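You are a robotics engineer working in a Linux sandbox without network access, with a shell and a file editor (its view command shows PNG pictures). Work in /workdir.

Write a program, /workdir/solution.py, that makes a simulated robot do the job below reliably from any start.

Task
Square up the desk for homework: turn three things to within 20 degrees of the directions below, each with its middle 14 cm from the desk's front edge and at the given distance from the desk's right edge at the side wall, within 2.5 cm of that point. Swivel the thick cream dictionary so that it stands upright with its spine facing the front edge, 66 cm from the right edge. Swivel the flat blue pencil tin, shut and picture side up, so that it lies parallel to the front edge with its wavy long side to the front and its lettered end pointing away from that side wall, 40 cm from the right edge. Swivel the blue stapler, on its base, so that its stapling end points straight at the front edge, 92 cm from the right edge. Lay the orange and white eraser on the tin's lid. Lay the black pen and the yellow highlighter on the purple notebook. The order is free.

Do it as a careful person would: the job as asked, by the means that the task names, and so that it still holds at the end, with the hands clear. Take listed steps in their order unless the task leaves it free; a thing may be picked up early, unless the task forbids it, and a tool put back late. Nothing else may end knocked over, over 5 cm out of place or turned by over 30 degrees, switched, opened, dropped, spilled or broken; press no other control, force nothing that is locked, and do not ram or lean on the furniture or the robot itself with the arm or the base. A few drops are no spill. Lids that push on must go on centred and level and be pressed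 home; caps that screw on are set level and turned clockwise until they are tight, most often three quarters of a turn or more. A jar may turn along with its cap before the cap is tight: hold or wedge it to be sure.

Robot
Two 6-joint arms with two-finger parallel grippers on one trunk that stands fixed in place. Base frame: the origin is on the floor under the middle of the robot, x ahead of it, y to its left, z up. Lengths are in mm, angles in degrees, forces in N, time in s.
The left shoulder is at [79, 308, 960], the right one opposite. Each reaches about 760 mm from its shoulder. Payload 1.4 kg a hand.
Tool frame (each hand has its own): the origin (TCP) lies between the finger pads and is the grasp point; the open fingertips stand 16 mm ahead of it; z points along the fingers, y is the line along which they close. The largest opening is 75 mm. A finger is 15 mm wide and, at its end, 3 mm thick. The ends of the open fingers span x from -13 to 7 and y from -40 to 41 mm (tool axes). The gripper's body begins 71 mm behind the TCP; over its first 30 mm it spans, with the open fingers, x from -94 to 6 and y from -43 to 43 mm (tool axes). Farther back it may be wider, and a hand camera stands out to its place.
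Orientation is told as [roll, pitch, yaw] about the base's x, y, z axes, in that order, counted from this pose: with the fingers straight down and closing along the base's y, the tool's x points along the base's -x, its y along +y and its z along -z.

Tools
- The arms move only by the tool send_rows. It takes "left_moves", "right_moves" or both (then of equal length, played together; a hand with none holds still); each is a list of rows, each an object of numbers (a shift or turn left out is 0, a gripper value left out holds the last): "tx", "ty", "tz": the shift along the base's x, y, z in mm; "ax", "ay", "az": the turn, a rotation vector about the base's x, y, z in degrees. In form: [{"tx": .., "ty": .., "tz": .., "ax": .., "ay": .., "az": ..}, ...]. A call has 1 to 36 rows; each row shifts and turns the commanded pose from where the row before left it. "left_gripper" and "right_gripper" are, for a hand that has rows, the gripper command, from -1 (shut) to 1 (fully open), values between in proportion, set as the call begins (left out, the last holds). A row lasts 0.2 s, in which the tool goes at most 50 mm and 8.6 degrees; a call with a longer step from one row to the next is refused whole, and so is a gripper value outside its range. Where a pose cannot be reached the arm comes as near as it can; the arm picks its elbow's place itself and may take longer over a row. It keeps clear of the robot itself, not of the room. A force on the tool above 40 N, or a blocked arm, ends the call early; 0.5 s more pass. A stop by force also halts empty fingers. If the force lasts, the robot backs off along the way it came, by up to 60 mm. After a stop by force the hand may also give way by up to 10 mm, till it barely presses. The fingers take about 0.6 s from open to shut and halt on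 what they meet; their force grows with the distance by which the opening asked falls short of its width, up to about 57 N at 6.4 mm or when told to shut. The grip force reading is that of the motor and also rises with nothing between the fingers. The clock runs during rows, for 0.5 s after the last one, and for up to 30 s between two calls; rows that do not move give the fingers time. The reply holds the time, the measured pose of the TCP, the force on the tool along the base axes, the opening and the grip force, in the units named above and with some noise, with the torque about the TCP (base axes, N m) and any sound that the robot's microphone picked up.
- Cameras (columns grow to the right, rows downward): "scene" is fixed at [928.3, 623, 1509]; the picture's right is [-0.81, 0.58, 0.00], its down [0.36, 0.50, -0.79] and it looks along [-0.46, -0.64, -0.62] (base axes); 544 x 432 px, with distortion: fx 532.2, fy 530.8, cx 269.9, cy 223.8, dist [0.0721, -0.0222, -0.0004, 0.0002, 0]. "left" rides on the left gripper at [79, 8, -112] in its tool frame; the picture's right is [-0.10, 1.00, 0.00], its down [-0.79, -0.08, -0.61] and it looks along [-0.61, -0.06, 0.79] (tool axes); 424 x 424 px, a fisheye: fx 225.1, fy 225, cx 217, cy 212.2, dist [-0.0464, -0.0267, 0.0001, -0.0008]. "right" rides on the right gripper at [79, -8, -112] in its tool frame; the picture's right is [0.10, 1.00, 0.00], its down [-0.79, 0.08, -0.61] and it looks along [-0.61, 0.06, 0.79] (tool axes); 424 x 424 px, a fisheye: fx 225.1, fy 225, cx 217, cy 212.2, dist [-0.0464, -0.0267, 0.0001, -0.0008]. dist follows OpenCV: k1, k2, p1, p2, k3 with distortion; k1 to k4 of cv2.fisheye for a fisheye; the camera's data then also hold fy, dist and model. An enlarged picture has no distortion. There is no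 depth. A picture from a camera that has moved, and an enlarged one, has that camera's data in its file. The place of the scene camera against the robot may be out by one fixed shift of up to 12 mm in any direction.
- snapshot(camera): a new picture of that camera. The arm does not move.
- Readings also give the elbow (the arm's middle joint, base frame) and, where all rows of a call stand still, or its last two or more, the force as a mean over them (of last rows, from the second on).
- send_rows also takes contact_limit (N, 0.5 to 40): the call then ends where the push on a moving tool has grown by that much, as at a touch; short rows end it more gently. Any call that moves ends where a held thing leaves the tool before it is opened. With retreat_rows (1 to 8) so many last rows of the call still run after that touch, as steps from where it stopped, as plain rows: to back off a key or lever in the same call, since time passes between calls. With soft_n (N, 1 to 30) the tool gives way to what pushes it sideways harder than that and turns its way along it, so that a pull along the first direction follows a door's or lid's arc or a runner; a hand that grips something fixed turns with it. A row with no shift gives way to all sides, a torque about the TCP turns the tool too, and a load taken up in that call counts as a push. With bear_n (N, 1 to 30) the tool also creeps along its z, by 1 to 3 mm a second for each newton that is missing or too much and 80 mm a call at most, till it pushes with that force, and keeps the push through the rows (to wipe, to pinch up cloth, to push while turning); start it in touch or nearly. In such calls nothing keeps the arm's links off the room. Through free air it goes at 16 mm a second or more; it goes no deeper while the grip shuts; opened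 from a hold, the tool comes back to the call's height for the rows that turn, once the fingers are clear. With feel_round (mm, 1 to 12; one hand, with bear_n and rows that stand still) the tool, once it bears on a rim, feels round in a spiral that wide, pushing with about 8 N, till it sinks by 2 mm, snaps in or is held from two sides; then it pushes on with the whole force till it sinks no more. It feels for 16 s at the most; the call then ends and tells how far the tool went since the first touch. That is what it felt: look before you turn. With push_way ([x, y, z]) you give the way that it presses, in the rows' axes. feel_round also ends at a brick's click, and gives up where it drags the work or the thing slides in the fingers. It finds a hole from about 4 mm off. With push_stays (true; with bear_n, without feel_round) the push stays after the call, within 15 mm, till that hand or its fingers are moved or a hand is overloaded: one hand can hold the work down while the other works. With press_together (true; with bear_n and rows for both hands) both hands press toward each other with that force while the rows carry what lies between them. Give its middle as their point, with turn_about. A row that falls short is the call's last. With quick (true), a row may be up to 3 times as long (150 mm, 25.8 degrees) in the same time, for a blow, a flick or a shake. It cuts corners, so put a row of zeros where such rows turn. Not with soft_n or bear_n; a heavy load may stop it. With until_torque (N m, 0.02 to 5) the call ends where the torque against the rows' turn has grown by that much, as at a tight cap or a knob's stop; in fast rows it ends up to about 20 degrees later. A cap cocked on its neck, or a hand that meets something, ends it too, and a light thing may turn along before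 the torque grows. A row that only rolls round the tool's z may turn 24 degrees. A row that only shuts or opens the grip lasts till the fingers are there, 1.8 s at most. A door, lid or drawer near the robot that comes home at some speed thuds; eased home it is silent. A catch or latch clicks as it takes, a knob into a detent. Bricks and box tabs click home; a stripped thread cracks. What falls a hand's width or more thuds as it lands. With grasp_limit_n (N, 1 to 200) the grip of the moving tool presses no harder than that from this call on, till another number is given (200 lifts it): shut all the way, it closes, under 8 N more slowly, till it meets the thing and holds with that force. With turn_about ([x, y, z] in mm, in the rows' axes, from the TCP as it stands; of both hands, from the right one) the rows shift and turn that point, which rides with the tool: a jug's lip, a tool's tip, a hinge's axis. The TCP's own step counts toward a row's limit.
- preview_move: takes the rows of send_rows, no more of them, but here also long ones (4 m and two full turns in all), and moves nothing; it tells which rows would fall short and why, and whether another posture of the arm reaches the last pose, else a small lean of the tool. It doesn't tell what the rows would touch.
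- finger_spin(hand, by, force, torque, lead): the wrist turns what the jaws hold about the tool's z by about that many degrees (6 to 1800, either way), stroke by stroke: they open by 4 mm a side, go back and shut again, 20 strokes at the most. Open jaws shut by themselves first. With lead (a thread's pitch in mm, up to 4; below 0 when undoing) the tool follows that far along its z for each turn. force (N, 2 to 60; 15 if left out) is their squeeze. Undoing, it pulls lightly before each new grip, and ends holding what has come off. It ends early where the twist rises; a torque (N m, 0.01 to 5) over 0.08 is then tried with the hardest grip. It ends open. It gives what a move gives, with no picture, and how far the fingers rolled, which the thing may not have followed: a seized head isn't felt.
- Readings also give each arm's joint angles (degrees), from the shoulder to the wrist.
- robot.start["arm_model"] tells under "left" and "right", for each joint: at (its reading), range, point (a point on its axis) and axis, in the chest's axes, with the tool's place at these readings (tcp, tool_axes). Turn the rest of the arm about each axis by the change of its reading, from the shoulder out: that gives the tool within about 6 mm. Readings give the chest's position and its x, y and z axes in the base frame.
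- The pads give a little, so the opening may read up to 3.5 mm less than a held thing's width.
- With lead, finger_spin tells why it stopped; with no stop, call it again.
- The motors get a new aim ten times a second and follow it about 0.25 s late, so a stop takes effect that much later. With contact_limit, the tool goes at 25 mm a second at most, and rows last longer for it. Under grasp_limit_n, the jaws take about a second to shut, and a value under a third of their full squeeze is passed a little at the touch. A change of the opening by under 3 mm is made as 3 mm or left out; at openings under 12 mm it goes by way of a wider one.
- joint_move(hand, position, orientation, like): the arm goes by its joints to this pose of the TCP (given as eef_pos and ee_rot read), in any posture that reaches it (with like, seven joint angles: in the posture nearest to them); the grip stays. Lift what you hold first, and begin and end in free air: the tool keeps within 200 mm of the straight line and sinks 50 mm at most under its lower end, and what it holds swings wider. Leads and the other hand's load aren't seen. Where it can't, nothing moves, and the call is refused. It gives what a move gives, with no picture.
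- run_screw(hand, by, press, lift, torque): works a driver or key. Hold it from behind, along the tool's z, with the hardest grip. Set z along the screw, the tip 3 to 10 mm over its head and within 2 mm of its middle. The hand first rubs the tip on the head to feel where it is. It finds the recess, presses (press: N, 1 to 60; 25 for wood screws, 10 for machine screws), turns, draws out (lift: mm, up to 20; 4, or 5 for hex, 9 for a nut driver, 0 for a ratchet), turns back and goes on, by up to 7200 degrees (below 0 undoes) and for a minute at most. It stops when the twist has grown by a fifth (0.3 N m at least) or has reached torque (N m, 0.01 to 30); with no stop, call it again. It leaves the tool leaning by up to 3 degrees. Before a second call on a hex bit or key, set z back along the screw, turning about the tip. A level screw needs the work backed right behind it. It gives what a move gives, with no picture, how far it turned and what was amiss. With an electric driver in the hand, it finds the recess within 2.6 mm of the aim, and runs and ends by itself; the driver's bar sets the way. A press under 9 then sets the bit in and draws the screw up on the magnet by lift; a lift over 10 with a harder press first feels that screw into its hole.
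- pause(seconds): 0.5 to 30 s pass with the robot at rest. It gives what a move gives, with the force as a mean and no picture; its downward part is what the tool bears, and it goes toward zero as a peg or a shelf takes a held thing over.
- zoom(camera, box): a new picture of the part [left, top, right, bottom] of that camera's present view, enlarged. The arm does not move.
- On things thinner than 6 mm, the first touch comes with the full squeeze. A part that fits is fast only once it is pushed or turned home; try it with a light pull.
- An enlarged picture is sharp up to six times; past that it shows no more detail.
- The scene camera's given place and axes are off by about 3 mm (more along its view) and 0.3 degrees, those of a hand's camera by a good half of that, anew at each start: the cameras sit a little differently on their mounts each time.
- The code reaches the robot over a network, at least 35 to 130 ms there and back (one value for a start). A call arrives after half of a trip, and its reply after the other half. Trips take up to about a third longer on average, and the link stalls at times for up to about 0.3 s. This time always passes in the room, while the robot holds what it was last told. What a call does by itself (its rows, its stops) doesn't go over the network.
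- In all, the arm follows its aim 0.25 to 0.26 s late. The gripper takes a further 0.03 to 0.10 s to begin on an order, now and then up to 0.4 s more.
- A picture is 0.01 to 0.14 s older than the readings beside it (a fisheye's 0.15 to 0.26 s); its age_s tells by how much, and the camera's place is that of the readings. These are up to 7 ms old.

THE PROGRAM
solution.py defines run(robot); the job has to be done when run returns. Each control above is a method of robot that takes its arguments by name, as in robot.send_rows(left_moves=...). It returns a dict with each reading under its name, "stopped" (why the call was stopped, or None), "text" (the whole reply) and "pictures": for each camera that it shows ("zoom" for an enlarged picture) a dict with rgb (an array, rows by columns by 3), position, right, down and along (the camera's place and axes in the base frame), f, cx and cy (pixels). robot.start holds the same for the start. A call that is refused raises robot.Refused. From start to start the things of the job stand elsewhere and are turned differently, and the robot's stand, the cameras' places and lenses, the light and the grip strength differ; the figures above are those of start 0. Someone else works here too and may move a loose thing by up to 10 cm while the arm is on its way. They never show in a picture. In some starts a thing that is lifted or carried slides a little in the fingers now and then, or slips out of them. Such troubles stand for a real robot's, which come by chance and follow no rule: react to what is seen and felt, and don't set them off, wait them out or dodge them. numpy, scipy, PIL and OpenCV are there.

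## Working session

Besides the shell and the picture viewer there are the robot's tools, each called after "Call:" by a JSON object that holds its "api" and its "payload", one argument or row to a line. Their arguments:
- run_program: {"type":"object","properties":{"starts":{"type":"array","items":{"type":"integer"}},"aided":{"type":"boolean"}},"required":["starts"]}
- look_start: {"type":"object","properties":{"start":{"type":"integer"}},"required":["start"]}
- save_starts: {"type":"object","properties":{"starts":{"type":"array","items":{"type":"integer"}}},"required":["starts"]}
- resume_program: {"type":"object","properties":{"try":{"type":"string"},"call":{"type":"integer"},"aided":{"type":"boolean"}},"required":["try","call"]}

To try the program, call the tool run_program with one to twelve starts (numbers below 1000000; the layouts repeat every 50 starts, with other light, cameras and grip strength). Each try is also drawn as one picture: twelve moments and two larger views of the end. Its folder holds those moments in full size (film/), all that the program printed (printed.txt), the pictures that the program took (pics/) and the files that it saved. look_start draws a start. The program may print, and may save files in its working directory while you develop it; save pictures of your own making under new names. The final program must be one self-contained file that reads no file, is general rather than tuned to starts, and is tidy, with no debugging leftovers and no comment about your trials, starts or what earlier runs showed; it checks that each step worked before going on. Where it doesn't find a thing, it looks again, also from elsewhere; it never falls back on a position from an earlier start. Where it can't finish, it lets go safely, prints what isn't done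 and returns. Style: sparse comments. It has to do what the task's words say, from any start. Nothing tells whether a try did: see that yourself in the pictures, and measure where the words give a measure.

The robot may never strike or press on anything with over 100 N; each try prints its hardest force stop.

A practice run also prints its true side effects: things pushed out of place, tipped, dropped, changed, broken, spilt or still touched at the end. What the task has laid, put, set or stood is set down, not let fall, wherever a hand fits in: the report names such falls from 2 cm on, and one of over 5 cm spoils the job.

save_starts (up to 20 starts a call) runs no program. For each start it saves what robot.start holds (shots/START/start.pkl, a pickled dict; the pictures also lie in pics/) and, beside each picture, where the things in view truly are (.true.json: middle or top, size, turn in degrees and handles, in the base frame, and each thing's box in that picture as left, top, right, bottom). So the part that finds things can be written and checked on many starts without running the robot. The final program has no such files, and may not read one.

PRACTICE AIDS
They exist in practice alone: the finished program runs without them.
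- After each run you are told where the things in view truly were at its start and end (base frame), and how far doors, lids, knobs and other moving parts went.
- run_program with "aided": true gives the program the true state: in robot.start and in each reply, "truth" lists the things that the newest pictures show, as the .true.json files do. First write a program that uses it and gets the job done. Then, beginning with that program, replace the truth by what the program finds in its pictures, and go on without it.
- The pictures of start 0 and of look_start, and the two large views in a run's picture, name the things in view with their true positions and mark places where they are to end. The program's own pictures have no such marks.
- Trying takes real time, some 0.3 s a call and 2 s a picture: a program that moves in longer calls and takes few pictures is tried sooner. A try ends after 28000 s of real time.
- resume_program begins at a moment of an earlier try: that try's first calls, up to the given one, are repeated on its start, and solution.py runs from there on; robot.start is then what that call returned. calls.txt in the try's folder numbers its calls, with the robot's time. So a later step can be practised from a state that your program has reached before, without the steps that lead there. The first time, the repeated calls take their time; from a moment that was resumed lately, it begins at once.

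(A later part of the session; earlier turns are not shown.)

```bash
cd /workdir/dev; cat p5_world.py devtail.py
```

```text
# ---------------------------------------------------------------- what is known

THINGS = ('book', 'notebook', 'tin', 'stapler', 'highlighter', 'eraser', 'pen')
SWIVEL = {'tin': (140, 400, -90), 'book': (140, 660, 0), 'stapler': (140, 920, 0)}
LAY = {'highlighter': 'notebook', 'pen': 'notebook', 'eraser': 'tin'}
STRIP = (340, 1250)
WOBBLE = np.array([1.5, 1.5, 1.5, 0.35, 0.35, 0.35])


class Belief:
    """A Kalman filter over the scene camera's error, each arm's errors and the poses of the desk and the things."""

    def __init__(self):
        arm = [1, 1, 1, 3.5, 3.5, 3.5, 7, 7, 7, *WOBBLE]
        blocks = {'scene': [7, 7, 7, 0.3, 0.3, 0.3], 'left': arm, 'right': arm, 'desk': [1, 1, 1]}
        blocks.update((name, [1, 1, 1]) for name in THINGS)
        ends = np.cumsum([len(b) for b in blocks.values()])
        self.index = {name: np.arange(end - len(b), end) for (name, b), end in zip(blocks.items(), ends)}
        self.x, self.P = np.zeros(ends[-1]), np.diag(np.concatenate(list(blocks.values())) ** 2.0)
        self.level, self.sure, self.held = {}, {}, None

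    def __getitem__(self, name):
        return self.x[self.index[name]]

    def put(self, name, pose, z, spread=(12, 12, 8)):
        i = self.index[name]
        self.P[i], self.P[:, i] = 0, 0
        self.x[i], self.P[i, i], self.level[name] = pose, np.square(spread), z

    def loosen(self, name, spread):
        i = self.index[name]
        self.P[i, i] += np.square(spread)

    def wobble(self, hand, keep):
        i = self.index[hand][-6:]
        self.x[i] *= keep
        self.P[i] *= keep
        self.P[:, i] *= keep
        self.P[i, i] += (1 - keep ** 2) * WOBBLE ** 2

    def update(self, H, change, covariance):
        before = H @ self.P @ H.T
        K = np.linalg.solve(before, H @ self.P).T
        self.x += K @ change
        self.P -= K @ (before - covariance) @ K.T
        self.P = (self.P + self.P.T) / 2

    def marks(self):
        return [Mark(name, self[name], z) for name, z in self.level.items()]

    def place(self, name):
        return np.r_[self[name], self.level[name]]

    def riders(self, name):
        return [other for other in LAY if self.level.get(other) and self.base_of(other) == name]

    def move(self, name, place):
        """Put the thing, with whatever lies on it, at that place."""
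        for rider in self.riders(name):
            swivel = place[2] - self[name][2]
            self.x[self.index[rider]] = place[:3] + about_z(swivel) @ (self[rider] - self[name])
        self.x[self.index[name]], self.level[name] = place[:3], place[3]

    def doubtful(self):
        return [name for name in self.level if self.sure.get(name, 9) < 2 and SHAPES[name].ends == 360]

    def on_desk(self, x, y, yaw=0.0):
        desk = self['desk']
        return desk + about_z(desk[2]) @ [x, y, yaw]

    def base_of(self, name, pose=None):
        """The thing that a small thing lies on, if any."""
        pose = self[name] if pose is None else pose
        for base in ('notebook', 'tin'):
            if name in LAY and base in self.level:
                if (np.abs(relative(placed(np.zeros(3), pose), self[base])[:2]) < SHAPES[base].body[-1, :2]).all():
                    return base
        return None


class Eyes:
    def __init__(self, robot, belief, arms):
        self.robot, self.belief, self.arms = robot, belief, arms
        self.pictures = robot.start['pictures']
        self.gain = {camera: white_balance(self.pictures[camera]['rgb']) for camera in ('scene', *arms)}
        self.last, self.mount = {hand: arm.q for hand, arm in arms.items()}, {}
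        self.rng = np.random.default_rng(0)
        for hand, arm in arms.items():
            view, (p, R) = View(self.pictures[hand], self.gain[hand]), arm.pose()
            self.mount[hand] = (p - view.pos) @ view.R, view.R.T @ R

    def open(self, camera, picture):
        """The picture's view from where the belief has its camera, and how that place depends on the belief."""
        arm = self.arms.get(camera)
        view = View(picture, self.gain[camera], self.mount.get(camera), arm.width if arm else 0)
        pos, R = view.pos, view.R

        def place(e):
            if not arm:
                return pos + e[:3], turn(e[3:]) @ R
            p, axes = arm.pose(e=e)
            axes = axes @ view.tool[1].T
            return p - axes @ view.tool[0], axes

        if arm:
            self.belief.wobble(camera, 0.9 * np.exp(-np.linalg.norm(arm.q - self.last[camera]) / 40))
            self.last[camera] = arm.q
        others = [np.column_stack(a.balls()) + [0, 0, 0, 12] for a in self.arms.values() if a is not arm]
        view.screens = np.concatenate(others)
        e = self.belief[camera]
        view.camera, view.guess = camera, place(e)
        view.pos, view.R = view.guess
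        view.slope = np.array([np.r_[p - view.pos, turn_of(axes @ view.R.T)] * 100
                               for p, axes in map(place, e + 0.01 * np.eye(len(e)))]).T
        return view

    def align(self, view, start=None, skip=()):
        """Fit the view to the things that it should show; from many starts while its camera's place is vague."""
        belief = self.belief
        everything = belief.marks()
        view.pos, view.R = view.guess
        for m in everything:
            m.measure(view, everything, 4)
        skip = {belief.held, *skip, 'desk' if view.tool else None}
        names = [m.name for m in everything if m.count >= 6 and m.name not in skip]
        rest = [m for m in everything if m.name not in names]
        H = np.zeros((6 + 3 * len(names), len(belief.x)))
        H[:6, belief.index[view.camera]] = view.slope
        for k, name in enumerate(names):
            H[6 + 3 * k + np.arange(3), belief.index[name]] = 1
        prior = H @ belief.P @ H.T
        vague = start is None and np.trace(prior[3:6, 3:6]) > 3
        starts = [np.zeros(6) if start is None else start]
        if vague:
            starts += list(self.rng.multivariate_normal(starts[0], prior[:6, :6], 24))
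        results = []
        for x in starts:
            view.pos, view.R = view.guess
            marks = [Mark(name, belief[name], belief.level[name]) for name in names]
            x = np.r_[x, np.zeros(3 * len(names))] if start is not None else prior[:, :6] @ np.linalg.solve(prior[:6, :6], x)
            x, covariance = fit(view, marks, prior, (20, 14, 8, 5) if vague else (10, 6, 4), rest, x)
            score = sum(np.sqrt(m.count) * m.support ** 2 for m in marks) - 0.1 * x @ np.linalg.solve(prior, x)
            results.append((score, marks, (H, x, covariance), (view.pos, view.R)))
        _, marks, outcome, (view.pos, view.R) = max(results, key=lambda r: r[0])
        return marks, outcome

    def study(self, view, fresh=()):
        """Learn from a view. Things that are unknown, not where they were or named as fresh are searched for."""
        belief = self.belief
        for name in belief.level:
            belief.loosen(name, (0.4, 0.4, 0.05 if name == 'desk' else 0.2))
        for name in fresh:
            belief.loosen(name, (5, 5, 3))
        marks, outcome = self.align(view)
        missed = [m.name for m in marks if m.support < 0.45]
        if missed:
            _, outcome = self.align(view, skip=missed)
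        for m in marks:
            if m.name in missed and m.name != 'desk' and m.count >= 20 and m.seen > 0.45:
                del belief.level[m.name]
        found = [name for name in THINGS if name != belief.held and (name in fresh or name not in belief.level)
                 and self.search(view, name)]
        if found:
            marks, outcome = self.align(view, outcome[1][:6], set(missed) - set(found))
        belief.update(*outcome)
        return [m.name for m in marks if m.support > 0.6]

    def search(self, view, name):
        belief = self.belief
        x, y, yaw = belief[name]
        if name in belief.sure:
            hint = yaw, belief.sure[name]
        else:
            hint = SWIVEL.get(name, [0] * 3)[2], 0.3
        if name in belief.level:
            area = x - 220, x + 220, y - 220, y + 220
        else:
            front, right, _ = belief['desk']
            area = front - 30, front + STRIP[0] + 30, right - 10, right + STRIP[1]
        others = [m for m in belief.marks() if m.name != name]
        z = belief.level.get(name, 0)
        for _ in range(2):
            mark, sure = spot(view, name, area, z, [m for m in others if m.name != LAY.get(name)], hint)
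            if mark is None:
                return False
            base = belief.base_of(name, mark.pose)
            z = SHAPES[base].size[2] if base else 0
            if z == mark.z:
                break
        belief.put(name, mark.pose, mark.z)
        belief.sure[name] = sure
        return True

    def look(self, hand, fresh=()):
        return self.study(self.open(hand, self.robot.snapshot(camera=hand)['pictures'][hand]), fresh)

    def zoom(self, points):
        """An enlarged scene picture that holds the given points."""
        whole = self.open('scene', self.pictures['scene'])
        uv = whole.project(points).clip(0, whole.size)
        half = np.clip(np.max(np.ptp(uv, axis=0) / whole.size) / 2, 0.09, 0.5) * whole.size
        middle = np.clip((uv.min(0) + uv.max(0)) / 2, half, whole.size - half)
        frame = np.r_[np.ceil(middle - half), np.floor(middle + half)]
        return self.robot.zoom(camera='scene', box=frame.tolist())['pictures']['zoom']

    def inspect(self, name):
        picture = self.zoom(placed(box(-170, 170, -170, 170, 0, SHAPES[name].size[2]), self.belief[name]))
        return self.study(self.open('scene', picture), [name])

    def scan(self, fresh=()):
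        for y in range(0, STRIP[1] - 200, 270):
            picture = self.zoom(placed(box(-20, STRIP[0], y - 30, y + 380, 0, 60), self.belief['desk']))
            self.study(self.open('scene', picture), [*fresh, *self.belief.doubtful()])

    def survey(self):
        belief = self.belief
        whole = self.open('scene', self.pictures['scene'])
        front, seams = front_edge([whole]), []
        for y in (-550, -750, -350):
            picture = self.zoom(placed(box(0, 340, y - 130, y + 130, 0, 0), front))
            seams.append((*wall_line(self.open('scene', picture), front), picture))
            if seams[-1][0] > 0.7:
                break
        _, corner, picture = max(seams, key=lambda seam: seam[0])
        belief.put('desk', corner, 0, (30, 8, 2))
        self.study(whole)
        self.scan()
        views = [self.open(hand, self.pictures[hand]) for hand in self.arms]
        views = [view for view in views if len(self.study(view, belief.doubtful())) > 1]
        whole, close = self.open('scene', self.pictures['scene']), self.open('scene', picture)
        belief.put('desk', wall_line(close, front_edge([whole, *views]))[1], 0, (6, 6, 0.5))
        for view in (whole, close):
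            self.study(view)


# ---- development only
import pickle, time, traceback
np.set_printoptions(suppress=True, linewidth=200, precision=1)
_N={'book':'book','blue pencil tin':'tin','stapler':'stapler','eraser':'eraser','pen':'pen','highlighter':'highlighter','notebook':'notebook'}
class Spy:
    def __init__(s, robot):
        s.r, s.start, s.Refused, s.log, s.truth = robot, robot.start, robot.Refused, [('start', {}, robot.start)], {}
        s.note(robot.start)
    def note(s, r):
        for t in r.get('truth') or []:
            if t['name'] in _N:
                n=_N[t['name']]; v=np.array([*t['centre'],t['yaw']+(90 if n in('book','notebook') else 0)],float)
                if n in s.truth and (np.abs(v-s.truth[n])[:3].max()>1.5): T('      TRUTH',n,s.truth[n],'->',v)
                s.truth[n]=v
    def __getattr__(s, name):
        def call(**kw):
            r = getattr(s.r, name)(**kw); s.log.append((name, kw, r)); s.note(r)
            if r.get('stopped'): T('   STOPPED', r['stopped'])
            for line in r.get('text','').split('\n'):
                if 'sound' in line or 'heard' in line: T('   ', line[:150])
            return r
        return call
_trace=None; _spy=None; _views=[]
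def T(*a): print(len(_spy.log)-1 if _spy else 0, *a, file=_trace, flush=True)
def _wrap(cls, name, before=None, after=None):
    f=getattr(cls,name)
    def g(self,*a,**k):
        if before: before(self,*a,**k)
        r=f(self,*a,**k)
        if after: after(self,r,*a,**k)
        return r
    setattr(cls,name,g)
def _plan(w,p):
    if p is None: T('PLAN none', w.undone()); return
    T('PLAN',p.name,p.arm.hand,'lean',round(np.degrees(np.arccos(-p.grasp[1][2,2]))),'tip',p.grasp[0]+p.grasp[1]@TIP,'skew',p.skew,'cost',round(p.cost,1),p.route[0],'->',p.route[-1])
def _study(e,r,view,fresh=()):
    b=e.belief; M=b.marks()
    for m in M: m.measure(view,M,4)
    T('  look',view.camera,' '.join(f'{m.name[:3]}{"*"*(m.name in fresh)}:{m.support:.2f}/{m.count}' for m in M if m.count>=6),'LOST '+str([n for n in THINGS if n not in b.level]) if len(b.level)<8 else '',
      *[b.place(n) for n in fresh[:1] if n in b.level], 'dz %.1f'%(e.arms[view.camera].pose()[0][2]-DESK_Z) if view.tool else '')
    _views.append((len(_spy.log)-1,view.camera,view.pos,view.R,{n:b.place(n) for n in b.level},b.held,b.x.copy()))
def _follow(a,r,path,*x,**k):
    d=forward(a.hand,a.q)[0]-forward(a.hand,path[-1])[0]; rep=_spy.log[-1][2]
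    T('    move',a.hand[0],len(path),'err',d,'dq',a.q-path[-1],'F',np.array(rep[a.hand+'_force']).round(),'w',a.width,'load %.1f'%a.load if a.load else '')
_wrap(Worker,'choose',after=_plan); _wrap(Eyes,'study',after=_study); _wrap(Arm,'follow',after=_follow)
_wrap(Arm,'grip',after=lambda a,r,*x,**k: T('    grip',x,a.width,_spy.log[-1][2][a.hand+'_finger_force']))
_run = run; _print = print
def run(robot):
    global _trace,_spy
    _trace=open('trace.txt','w'); _spy = Spy(robot); t = time.process_time()
    try: _run(_spy)
    except Exception: T(traceback.format_exc()); raise
    finally:
        print('calls', len(_spy.log), 'pics', sum(n in ('zoom', 'snapshot') for n, _, _ in _spy.log), 'cpu', round(time.process_time() - t))
        pickle.dump((_spy.log,_views), open('log.pkl', 'wb'))
```

```bash
cd /workdir/dev; cat p6_plan.py p7_work.py
```

```text
# ---------------------------------------------------------------- planning
# A place is x, y, yaw and the height above the desk; a grasp is the tool's pose in the thing's frame.

# Where the fingertips may go (along, across and up the thing; the first is best), by how much their closing
# may swivel it, their opening and force, and how high the thing is carried; what is not lifted slides.
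Grip = namedtuple('Grip', 'along across height skew opening force lift')
GRIPS = {
    'pen': Grip((0,), (0, -3, 3), (0,), (0,), 27, 20, 16),
    'highlighter': Grip((5,), (0, -4, 4), (0,), (0,), 36, 20, 16),
    'eraser': Grip((-3,), (0, -4, 4), (0,), (0,), 41, 15, 16),
    'tin': Grip((-60, 25, 70), (2,), (5,), (0,), 75, 25, 0),
    'stapler': Grip((20, -10, -35, 50), (0,), (4,), (0, -12, 12, -22, 22), 75, 25, 0),
    'book': Grip((0, -12, 12, -24, 24), (0,), (175, 150), (0,), 75, 200, 12),
}
CLEAR = 12
Plan = namedtuple('Plan', 'name arm grasp skew route cost')


def grid(*axes):
    return np.stack(np.meshgrid(*axes, indexing='ij'), -1).reshape(-1, len(axes)).astype(float)


def raised(places, by):
    return places + np.multiply.outer(by, [0, 0, 0, 1])


def depth(name, grasp):
    """How far the fingertips reach below the thing's top."""
    return SHAPES[name].size[2] - (grasp[0] + grasp[1] @ TIP)[..., 2]


def spread(points, places):
    """Points of a thing's own frame at each of the places."""
    at = np.stack([places[..., 0], places[..., 1], DESK_Z + places[..., 3]], -1)
    return points @ np.swapaxes(about_z(places[..., 2]), -1, -2) + at[..., None, :]


def tool_at(grasp, places):
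    return spread(grasp[0][..., None, :], places)[..., 0, :], about_z(places[..., 2]) @ grasp[1]


def skewed(name, grasp, skew, place):
    """The thing's place once fingers that stand askew to it have closed."""
    z = grasp[1][..., 2]
    pivot = grasp[0] + grasp[1] @ TIP + z * (depth(name, grasp) / 2 / np.minimum(z[..., 2], -0.5))[..., None]
    moved = ((about_z(place[2]) - about_z(place[2] + skew)) @ pivot[..., None])[..., 0]
    return place + np.stack([moved[..., 0], moved[..., 1], skew, 0 * skew], -1)


def hover(arm, p, R):
    """A pose to look from: higher than this one and nearer to the shoulder."""
    return p + 45 * UP + 30 * unit((SHOULDER * [1, SIDES[arm.hand], 1] - p) * [1, 1, 0]), R


def grasps(name):
    """Tool positions and axes, skews and costs."""
    grip, book = GRIPS[name], name == 'book'
    options = grid(grip.along, grip.across, grip.height, grip.skew, (0, 180), np.arange(-10, 86 if book else 46, 5))
    flip, lean = options[:, 4:].T
    R = about_z(flip) @ np.array([turn([0, -a, 0]) for a in lean]) @ DOWN
    cost = np.abs(options - options[0])[:, :4] @ [0.06 if book else 0.006, 0.3, 0.02, 0.15]
    return options[:, :3] - R @ TIP, R, options[:, 3], cost + ((lean - 15) / (45 if book else 25)) ** 2


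def footprint(name):
    x, y, _ = SHAPES[name].body[-1]
    points = grid(np.linspace(-x, x, int(x / 5) + 2), np.linspace(-y, y, int(y / 5) + 2), [1])
    if name == 'tin':
        points = points[[cv2.pointPolygonTest(np.float32(TIN_LID), tuple(p[:2]), True) > -4 for p in points]]
    return points


def gaps(points, boxes):
    best = np.full(points.shape[:-1], 500.0)
    for pose, z, corners in boxes:
        local = relative(points, pose, z)
        best = np.minimum(best, np.linalg.norm(local - np.clip(local, corners[0], corners[-1]), axis=-1))
    return best


class Planner:
    def __init__(self, belief, arms):
        self.belief, self.arms = belief, arms

    def boxes(self, names):
        return [(self.belief[name], self.belief.level[name], SHAPES[name].body) for name in names]

    def obstacles(self, without=()):
        desk = self.belief['desk']
        wall, back = box(-2000, 2000, -500, 0, -800, 2000), box(STRIP[0] + 10, 900, 0, 1400, 0, 120)
        trunk = box(-50, 150, -400, 400, 0, 120)
        return self.boxes(name for name in THINGS if name in self.belief.level and name not in without) + [
            (desk, 0, wall), (desk, 0, back), (np.zeros(3), 0, trunk)]

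    def room(self, arm, q, width, touching=()):
        """What clearance the arm has to spare. Its fingers may touch the named things and the desk."""
        centres, radii = arm.balls(q, width)
        gap = gaps(centres, self.obstacles(touching))
        near = self.boxes(touching) + [(self.belief['desk'], 0, box(0, 900, 0, 1400, -40, 0))]
        first = FINGERS if touching else 0
        gap[..., first:] = np.minimum(gap[..., first:], gaps(centres[..., first:, :], near))
        other = next(a for a in self.arms.values() if a is not arm)
        rest, sizes = other.balls(other.home, 75)
        for centre, size in zip(rest[sizes > 25], sizes[sizes > 25]):
            gap = np.minimum(gap, np.linalg.norm(centres - centre, axis=-1) - size - 15)
        return (gap - radii - np.where(np.arange(len(radii)) < FINGERS, 2, 7)).min(-1)

    def strain(self, arm, name, p, R, touching):
        """What it costs to have the tool there, infinite where the arm cannot, and the joint angles."""
        q = arm.solve(p, R)
        free = slack(q)
        cost, ok = np.full(free.shape, np.inf), free > 4
        room = self.room(arm, q[ok], GRIPS[name].opening, touching)
        cost[ok] = np.where(room > 0, 3 * ramp(-free[ok], -24, -4) ** 2 + 4 * ramp(-room, -22, 0) ** 2, np.inf)
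        return cost, q

    def visits(self, arm, name, grasp, places, base):
        """Strain for each grasp at each place, with the way down to it."""
        grasp, touching = (grasp[0][:, None], grasp[1][:, None]), self.touching(name, base)
        p, R = tool_at(grasp, places)
        cost, q = self.strain(arm, name, p, R, touching)
        ok = np.isfinite(cost)
        above = (p + (depth(name, grasp)[..., None] + CLEAR) * UP)[ok], R[ok]
        cost[ok] += 0.2 * sum(self.strain(arm, name, *pose, touching)[0] for pose in (above, hover(arm, *above)))
        return cost, q

    def touching(self, name, base):
        return {name, *self.belief.riders(name), base or name}

    def clear(self, name, places):
        return gaps(spread(footprint(name), places), self.obstacles([name, *self.belief.riders(name)])).min(-1)

    def goals(self, name, within):
        """The places where the thing may end, and their costs."""
        belief = self.belief
        if name in SWIVEL:
            off = grid(*[np.arange(-18, 19, 6)] * 2, (0, -7, 7), [0])
            off = off[np.hypot(off[:, 0], off[:, 1]) <= within]
            places, cost = np.r_[belief.on_desk(*SWIVEL[name]), 0] + off, 2 * ((off / 7) ** 2).sum(1)
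            gap = self.clear(name, places)
            return places[gap > 4], (cost + 3 * ramp(-gap, -12, -4))[gap > 4]
        base, lane = SHAPES[LAY[name]], 25 if LAY[name] == 'notebook' else 0
        along, side, yaw = grid((0, -20, 20, -40, 40), np.unique([-lane, lane, -1.7 * lane, 1.7 * lane]), np.arange(0, 360, 15)).T
        local = np.c_[(about_z(yaw) @ np.c_[along, side, 0 * side][..., None])[:, :2, 0], yaw, 0 * yaw + base.size[2]]
        margin = (base.body[-1, :2] - np.abs(spread(SHAPES[name].body, local)[..., :2])).min((1, 2))
        cost = 3 * ramp(-margin, -22, 0) + (along / 30) ** 2 + (np.abs(side) - lane) / 15 + np.sin(np.radians(2 * yaw)) ** 2 / 2
        pose = belief[LAY[name]]
        places = np.c_[placed(local[:, :3] * [1, 1, 0], pose)[:, :2], yaw + pose[2], local[:, 3]]
        others = self.obstacles([name, LAY[name]])
        ok = (margin > -6) & (gaps(spread(footprint(name), places), others).min(-1) > 12)
        return places[ok], cost[ok]

    def stops(self, name):
        """Free places on the desk near the thing."""
        start = self.belief.place(name) * [1, 1, 1, 0]
        off = grid(*[np.arange(-160, 161, 40)] * 2, (0, -25, 25, -50, 50, -90, 90), [0])
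        places = start + off
        inside = relative(spread(SHAPES[name].body, places), self.belief['desk'])[..., 0].min(-1) > 10
        ok = inside & (self.clear(name, places) > 20) & (np.abs(off).sum(1) > 0)
        return places[ok], np.linalg.norm(off, axis=1)[ok] / 60

    def route(self, arm, name, grasp, start, goal, base):
        """Places through which the thing can go, close to the desk, or None."""
        goal = np.r_[goal[:2], start[2] + wrap(goal[2] - start[2]), goal[3]]
        touching = self.touching(name, base) | self.touching(name, self.belief.base_of(name))
        need = min(6.0, self.clear(name, np.array([start, goal]) * [1, 1, 1, 0] + [0, 0, 0, max(start[3], goal[3])]).min() - 1)
        lift, t = GRIPS[name].lift, np.linspace(0, 1, 25)[:, None]
        floor = max(self.belief.level[name], goal[3])
        bends = grid(*[np.arange(-120, 121, 40)] * 2, np.array([0, -0.5, 0.5]) * (goal[2] - start[2]), [0])
        bends = bends[np.argsort(np.linalg.norm(bends, axis=1), kind='stable')]
        for batch in np.split(bends, [1, 20, 70]):
            for height in [floor + lift] + [SHAPES['tin'].size[2] + lift] * (name in LAY):
                routes = start + t * (goal - start) + np.sin(np.pi * t) * batch[:, None]
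                routes[..., 3] = height
                on_desk = relative(spread(np.zeros((1, 3)), routes), self.belief['desk'])[..., 0, 0]
                routes = routes[(on_desk.min(1) > min(30, on_desk[0, 0] - 1)) & (self.clear(name, routes).min(1) > need)]
                cost, q = self.strain(arm, name, *tool_at(grasp, routes), touching)
                ok = np.isfinite(cost).all(1) & (np.abs(np.diff(q, axis=1)).max((1, 2), initial=0) < 40)
                if ok.any():
                    return np.r_[[start], routes[np.argmax(ok)], [goal]]
        return None

    def plans(self, name, places, costs, base=None, held=None):
        """Ways to bring the thing to one of the places with one grasp, the best first."""
        place, options = self.belief.place(name), []
        for arm in [held.arm] if held else self.arms.values():
            if held:
                (p, R), skew, cost, first = (a[None] for a in held.grasp), np.zeros(1), np.zeros(1), arm.q[None, None]
            else:
                p, R, skew, cost = grasps(name)
                starts = skewed(name, (p, R), skew, place)
                extra, first = self.visits(arm, name, (p, R), starts[:, None], self.belief.base_of(name))
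                ok = np.isfinite(extra[:, 0]) & ((skew == 0) | (self.clear(name, starts) > 10))
                p, R, skew, cost, first = (a[ok] for a in (p, R, skew, cost + extra[:, 0], first))
            extra, last = self.visits(arm, name, (p, R), places, base)
            travel = np.abs(last - first).max(-1, initial=0)
            total = np.where(travel < 170, cost[:, None] + costs + extra + travel / 90, np.inf)
            best = [np.unravel_index(i, total.shape) for i in np.argsort(total, None)[:400]]
            options += [(total[g, k], arm, (p[g], R[g]), skew[g], k) for g, k in best if np.isfinite(total[g, k])]
        tried = []
        for cost, arm, grasp, skew, k in sorted(options, key=lambda option: option[0]):
            key = np.r_[places[k], grasp[0], 100 * grasp[1][:, 0], 100 * SIDES[arm.hand]]
            if len(tried) < 12 and all(np.abs(key - old).max() > 24 for old in tried):
                tried.append(key)
                start = skewed(name, grasp, skew, place)
                route = self.route(arm, name, grasp, start, places[k], base)
                lookout = arm.solve(*hover(arm, *tool_at(grasp, raised(start, depth(name, grasp) + CLEAR))))
                if route is not None and (held or self.way(arm, arm.home, lookout, 75) is not None):
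                    yield Plan(name, arm, grasp, skew, route, cost)

    def direct(self, name, within=9, held=None):
        return next(self.plans(name, *self.goals(name, within), LAY.get(name), held), None)

    def halfway(self, name, within=9):
        """A move to a place from which a second grasp can finish the job."""
        goals, costs = self.goals(name, within)
        places, way = self.stops(name)
        onward = np.full(len(places), np.inf)
        p, R, skew, cost = grasps(name)
        for arm in self.arms.values():
            end = cost + (self.visits(arm, name, (p, R), goals, LAY.get(name))[0] + costs).min(1, initial=np.inf)
            ok = np.isfinite(end) & (skew == 0)
            extra = self.visits(arm, name, (p[ok], R[ok]), places, None)[0]
            onward = np.minimum(onward, (end[ok, None] + extra).min(0, initial=np.inf))
        ok = np.isfinite(onward)
        return next((plan for plan in self.plans(name, places[ok], (way + onward)[ok])
                     if self.supposing(name, plan.route[-1], name, within)), None)

    def supposing(self, name, place, job, within=18):
        """Whether the job could be done with the named thing at that place, or gone."""
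        belief = self.belief
        x, level = belief.x.copy(), dict(belief.level)
        belief.move(name, place)
        try:
            return self.direct(job, within) is not None
        finally:
            belief.x, belief.level = x, level

    def make_room(self, job, names):
        """A move of one of the named things that frees the way for the job."""
        for name in names:
            if name not in (job, LAY.get(job)) and self.supposing(name, np.array([-2000.0, 0, 0, 0]), job):
                places, cost = self.stops(name)
                ends = [self.belief[job]] + ([self.belief.on_desk(*SWIVEL[job])] if job in SWIVEL else [])
                gap = gaps(spread(footprint(name), places), [(pose, 0, SHAPES[job].body) for pose in ends]).min(-1)
                for plan in self.plans(name, places, cost + 10 * ramp(-gap, -110, -20)):
                    if self.supposing(name, plan.route[-1], job):
                        return plan
        return None

    def way(self, arm, start, goal, width):
        """Joint angles that take the empty hand from start to goal through free air, or None."""
        nodes = [start, goal, arm.home]
        for p, R in (arm.pose(start), arm.pose(goal)):
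            inward = unit((SHOULDER * [1, SIDES[arm.hand], 1] - p) * [1, 1, 0])
            lifted = np.array([p + up * UP + back * inward for up, back in grid((50, 130, 220, 300), (0, 80, 170))])
            q = arm.solve(lifted, np.broadcast_to(R, (len(lifted), 3, 3)))
            nodes += list(q[slack(q) > 4])
        nodes, t = np.array(nodes), np.linspace(0, 1, 24)[:, None]
        need = min(3.0, self.room(arm, nodes[:2], width).min() - 3)
        for count in (2, len(nodes)):
            i, j = np.triu_indices(count, 1)
            room = self.room(arm, nodes[i, None] + t * (nodes[j] - nodes[i])[:, None], width)
            crowding = ramp(-room, -30, 0).mean(1)
            length = (np.abs(nodes[j] - nodes[i]) @ [3, 3, 3, 1, 1, 0.5] + 10) * (1 + 6 * crowding)
            graph = np.zeros((count, count))
            graph[i, j] = np.where(room.min(1) > need, length, 0)
            _, before = shortest_path(graph, directed=False, indices=1, return_predecessors=True)
            if before[0] >= 0 and (count > 2 or room.min() > min(20.0, room[0, 0] - 2, room[0, -1] - 2)):
                visited = [0]
                while visited[-1] != 1:
                    visited.append(before[visited[-1]])
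                return nodes[visited]
        return None


# ---------------------------------------------------------------- doing the job

ORDER = ('highlighter', 'pen', 'tin', 'eraser', 'book', 'stapler')


class Worker:
    def __init__(self, robot):
        self.belief = Belief()
        self.arms = {hand: Arm(robot, hand, self.belief) for hand in SIDES}
        self.eyes = Eyes(robot, self.belief, self.arms)
        self.planner = Planner(self.belief, self.arms)
        self.fixes = dict.fromkeys(ORDER, 0)

    def travel(self, arm, goal, width):
        for other in self.arms.values():
            if other is not arm:
                self.rest(other)
        way = self.planner.way(arm, arm.q, goal, max(width, arm.width))
        if way is None:
            raise Stopped('no free way')
        arm.follow(arm.through(way), width)

    def rest(self, arm):
        if np.abs(arm.q - arm.home).max() > 3:
            way = self.planner.way(arm, arm.q, arm.home, arm.width)
            if way is None:
                raise Stopped('no free way back')
            arm.follow(arm.through(way))

    def unchanged(self, places, name):
        """Whether everything is still about where a plan for the named thing assumed it."""
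        for other, place in places.items():
            if other not in self.belief.level:
                return False
            off = self.belief.place(other) - place
            if max(np.hypot(*off[:2]), abs(wrap(off[2], 360 if other == name else 180))) > (12 if other == name else 20):
                return False
        return True

    def approach(self, plan):
        """Bring the open fingers round the thing, looking on the way. False if the plan no longer holds."""
        name, arm, grip, belief = plan.name, plan.arm, GRIPS[plan.name], self.belief
        places = {other: belief.place(other) for other in THINGS if other in belief.level}
        top = depth(name, plan.grasp)

        def tool(lift):
            return tool_at(plan.grasp, raised(skewed(name, plan.grasp, plan.skew, belief.place(name)), lift))

        def confirmed():
            if name not in self.eyes.look(arm.hand, [name]) and name not in self.eyes.inspect(name):
                belief.level.pop(name, None)
            elif SHAPES[name].ends == 180:
                belief.x[belief.index[name][2]] = places[name][2] + wrap(belief[name][2] - places[name][2], 180)
            return self.unchanged(places, name)

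        self.travel(arm, arm.solve(*hover(arm, *tool(top + CLEAR))), grip.opening)
        if not confirmed():
            return False
        arm.line(*tool(top + CLEAR))
        if not confirmed():
            return False
        arm.settle(*tool(top + CLEAR))
        for lift in (top - 12, 0) if name in SWIVEL else (-5,):
            p, R = tool(lift)
            arm.line(p, R, 8, free=False)
            if arm.pose()[0][2] - p[2] > (7 if name in SWIVEL else 12):
                raise Stopped('the fingers landed on something')
        self.eyes.look(arm.hand)
        return self.unchanged(places, name)

    def weigh(self, arm, p, R):
        """Lift to that pose, adding to the load that the arm allows for until it gets there."""
        for _ in range(6):
            arm.line(p, R, 5, free=False)
            short = p[2] - arm.pose()[0][2]
            if abs(short) < 3:
                break
            arm.load = np.clip(arm.load + 0.8 * short / arm.give(), 0, 18)

    def carry(self, plan, width):
        """Take the held thing along its route, up to where it is to be lowered."""
        name, arm, route = plan.name, plan.arm, plan.route[:-1]
        if name == 'book':
            self.weigh(arm, *tool_at(plan.grasp, route[1]))
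        route = raised(route[1:], 0 if GRIPS[name].lift else -1.5)
        way = np.r_[[arm.q], arm.solve(*tool_at(plan.grasp, route))]
        try:
            if GRIPS[name].lift:
                arm.follow(arm.through(way[:2], 10), free=False)
            arm.follow(arm.through(way[1:], 16 if name in LAY else 9), free=False)
        finally:
            self.belief.move(name, self.held_place(plan))
        if arm.width < width - 5:
            raise Stopped('it slipped out')

    def held_place(self, plan):
        p, R = plan.arm.pose()
        axes = R @ plan.grasp[1].T
        at = p - axes @ plan.grasp[0]
        return np.array([at[0], at[1], np.degrees(np.arctan2(axes[1, 0], axes[0, 0])), 0.0])

    def shift(self, plan):
        name, arm, grip, belief = plan.name, plan.arm, GRIPS[plan.name], self.belief
        if not self.approach(plan):
            return
        base = belief.base_of(name, plan.route[-1, :3])
        goal, target = plan.route[-1], belief.place(base) if base else None
        arm.grip(0, grip.force)
        width = arm.width
        if not 0.55 * SHAPES[name].size[1] < width < SHAPES[name].size[1] + 6:
            raise Stopped('the fingers did not close on it')
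        belief.held = name
        belief.move(name, skewed(name, plan.grasp, plan.skew, belief.place(name)))
        route = self.planner.route(arm, name, plan.grasp, belief.place(name), goal, base)
        plan = plan if route is None else plan._replace(route=route)
        for _ in range(3):
            self.carry(plan, width)
            if not base:
                break
            self.eyes.look(arm.hand, [base])
            if base not in belief.level:
                self.eyes.scan()
            if base not in belief.level or self.unchanged({base: target}, None):
                break
            target, again = belief.place(base), self.planner.direct(name, held=plan)
            if again is None:
                break
            plan = again

    def let_go(self, plan):
        """Set down what the hand holds, open it, lift it clear and look at the result."""
        name, arm, grip, belief = plan.name, plan.arm, GRIPS[plan.name], self.belief
        if belief.held and arm.width > 0.4 * SHAPES[name].size[1]:
            place = self.held_place(plan)
            base = belief.base_of(name, place[:3])
            place[3] = SHAPES[base].size[2] if base else 0
            belief.move(name, place)
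            if grip.lift:
                arm.line(*tool_at(plan.grasp, raised(place, -4)), 5, free=False)
            if arm.load:
                arm.load = 0.0
                arm.follow(arm.through(np.array([arm.q, arm.q])), free=False)
        if belief.held:
            for moved in (name, *belief.riders(name)):
                belief.put(moved, belief[moved], belief.level[moved], (5, 5, 4))
        belief.held, arm.load = None, 0.0
        if arm.width < grip.opening - 4:
            arm.grip(grip.opening)
        p, R = arm.pose()
        p[2] = max(p[2], DESK_Z + belief.level.get(name, 0) + SHAPES[name].size[2] + CLEAR - (R @ TIP)[2])
        arm.line(p, R, 10)
        q = arm.solve(*hover(arm, p, R))
        if slack(q) > 2 and self.planner.room(arm, q, arm.width) > 0:
            arm.line(*hover(arm, p, R), 20)
        if name not in self.eyes.look(arm.hand, [name]):
            self.eyes.inspect(name)

    def miss(self, name):
        """How far a thing is from where the task wants it, as a share of what the task allows."""
        belief = self.belief
        if name not in belief.level or LAY.get(name, name) not in belief.level:
            return np.inf
        if name in LAY:
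            base = SHAPES[LAY[name]]
            off = np.abs(relative(placed(np.zeros(3), belief[name]), belief[LAY[name]])[:2])
            return (off / (base.body[-1, :2] - 8)).max() if belief.level[name] else np.inf
        off = belief[name] - belief.on_desk(*SWIVEL[name])
        return max(np.hypot(*off[:2]) / 25, abs(wrap(off[2])) / 20)

    def undone(self):
        return [name for name in ORDER if self.miss(name) > (0.85 if name in LAY else min(0.45 + 0.15 * self.fixes[name], 0.9))]

    def choose(self):
        known = [name for name in ORDER if name in self.belief.level and LAY.get(name, name) in self.belief.level]
        jobs = [name for name in self.undone() if name in known]
        movable = jobs + [name for name in known if name not in jobs]
        planner, awkward = self.planner, []
        for plan in filter(None, map(planner.direct, jobs)):
            if plan.cost < 6:
                return plan
            awkward.append(plan)
        others = chain(map(planner.halfway, jobs), (planner.direct(name, 18) for name in jobs),
                       (planner.halfway(name, 18) for name in jobs), (planner.make_room(name, movable) for name in jobs))
        return min(awkward, key=lambda plan: plan.cost) if awkward else next(filter(None, others), None)

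    def find(self):
        """Look for things whose place is unknown: with the scene camera, then from above the front edge."""
        def lost():
            return any(name not in self.belief.level for name in THINGS)

        if lost():
            for arm in self.arms.values():
                self.rest(arm)
            self.eyes.scan()
        for hand, y in (('right', 480), ('right', 220), ('left', 700), ('left', 1000)):
            if not lost():
                break
            arm = self.arms[hand]
            q = arm.solve(np.r_[self.belief.on_desk(20, y)[:2], 1050], DOWN)
            if slack(q) > 4 and self.planner.room(arm, q, 75) > 10:
                self.travel(arm, q, 75)
                self.eyes.look(hand)

    def run(self):
        self.eyes.survey()
        checked = False
        for _ in range(30):
            self.find()
            plan = self.choose()
            if plan is None:
                if checked:
                    break
                for arm in self.arms.values():
                    self.rest(arm)
                self.eyes.scan(ORDER)
                checked = True
                continue
            checked = False
            try:
                self.shift(plan)
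                self.fixes[plan.name] += self.belief.held is not None
            except Stopped as trouble:
                print(f'{plan.name}: {trouble}')
            self.let_go(plan)
        for arm in self.arms.values():
            self.rest(arm)
        left = [name for name in ORDER if self.miss(name) > 1]
        print('Not done: ' + ', '.join(left) if left else 'Done.')


def run(robot):
    Worker(robot).run()
```

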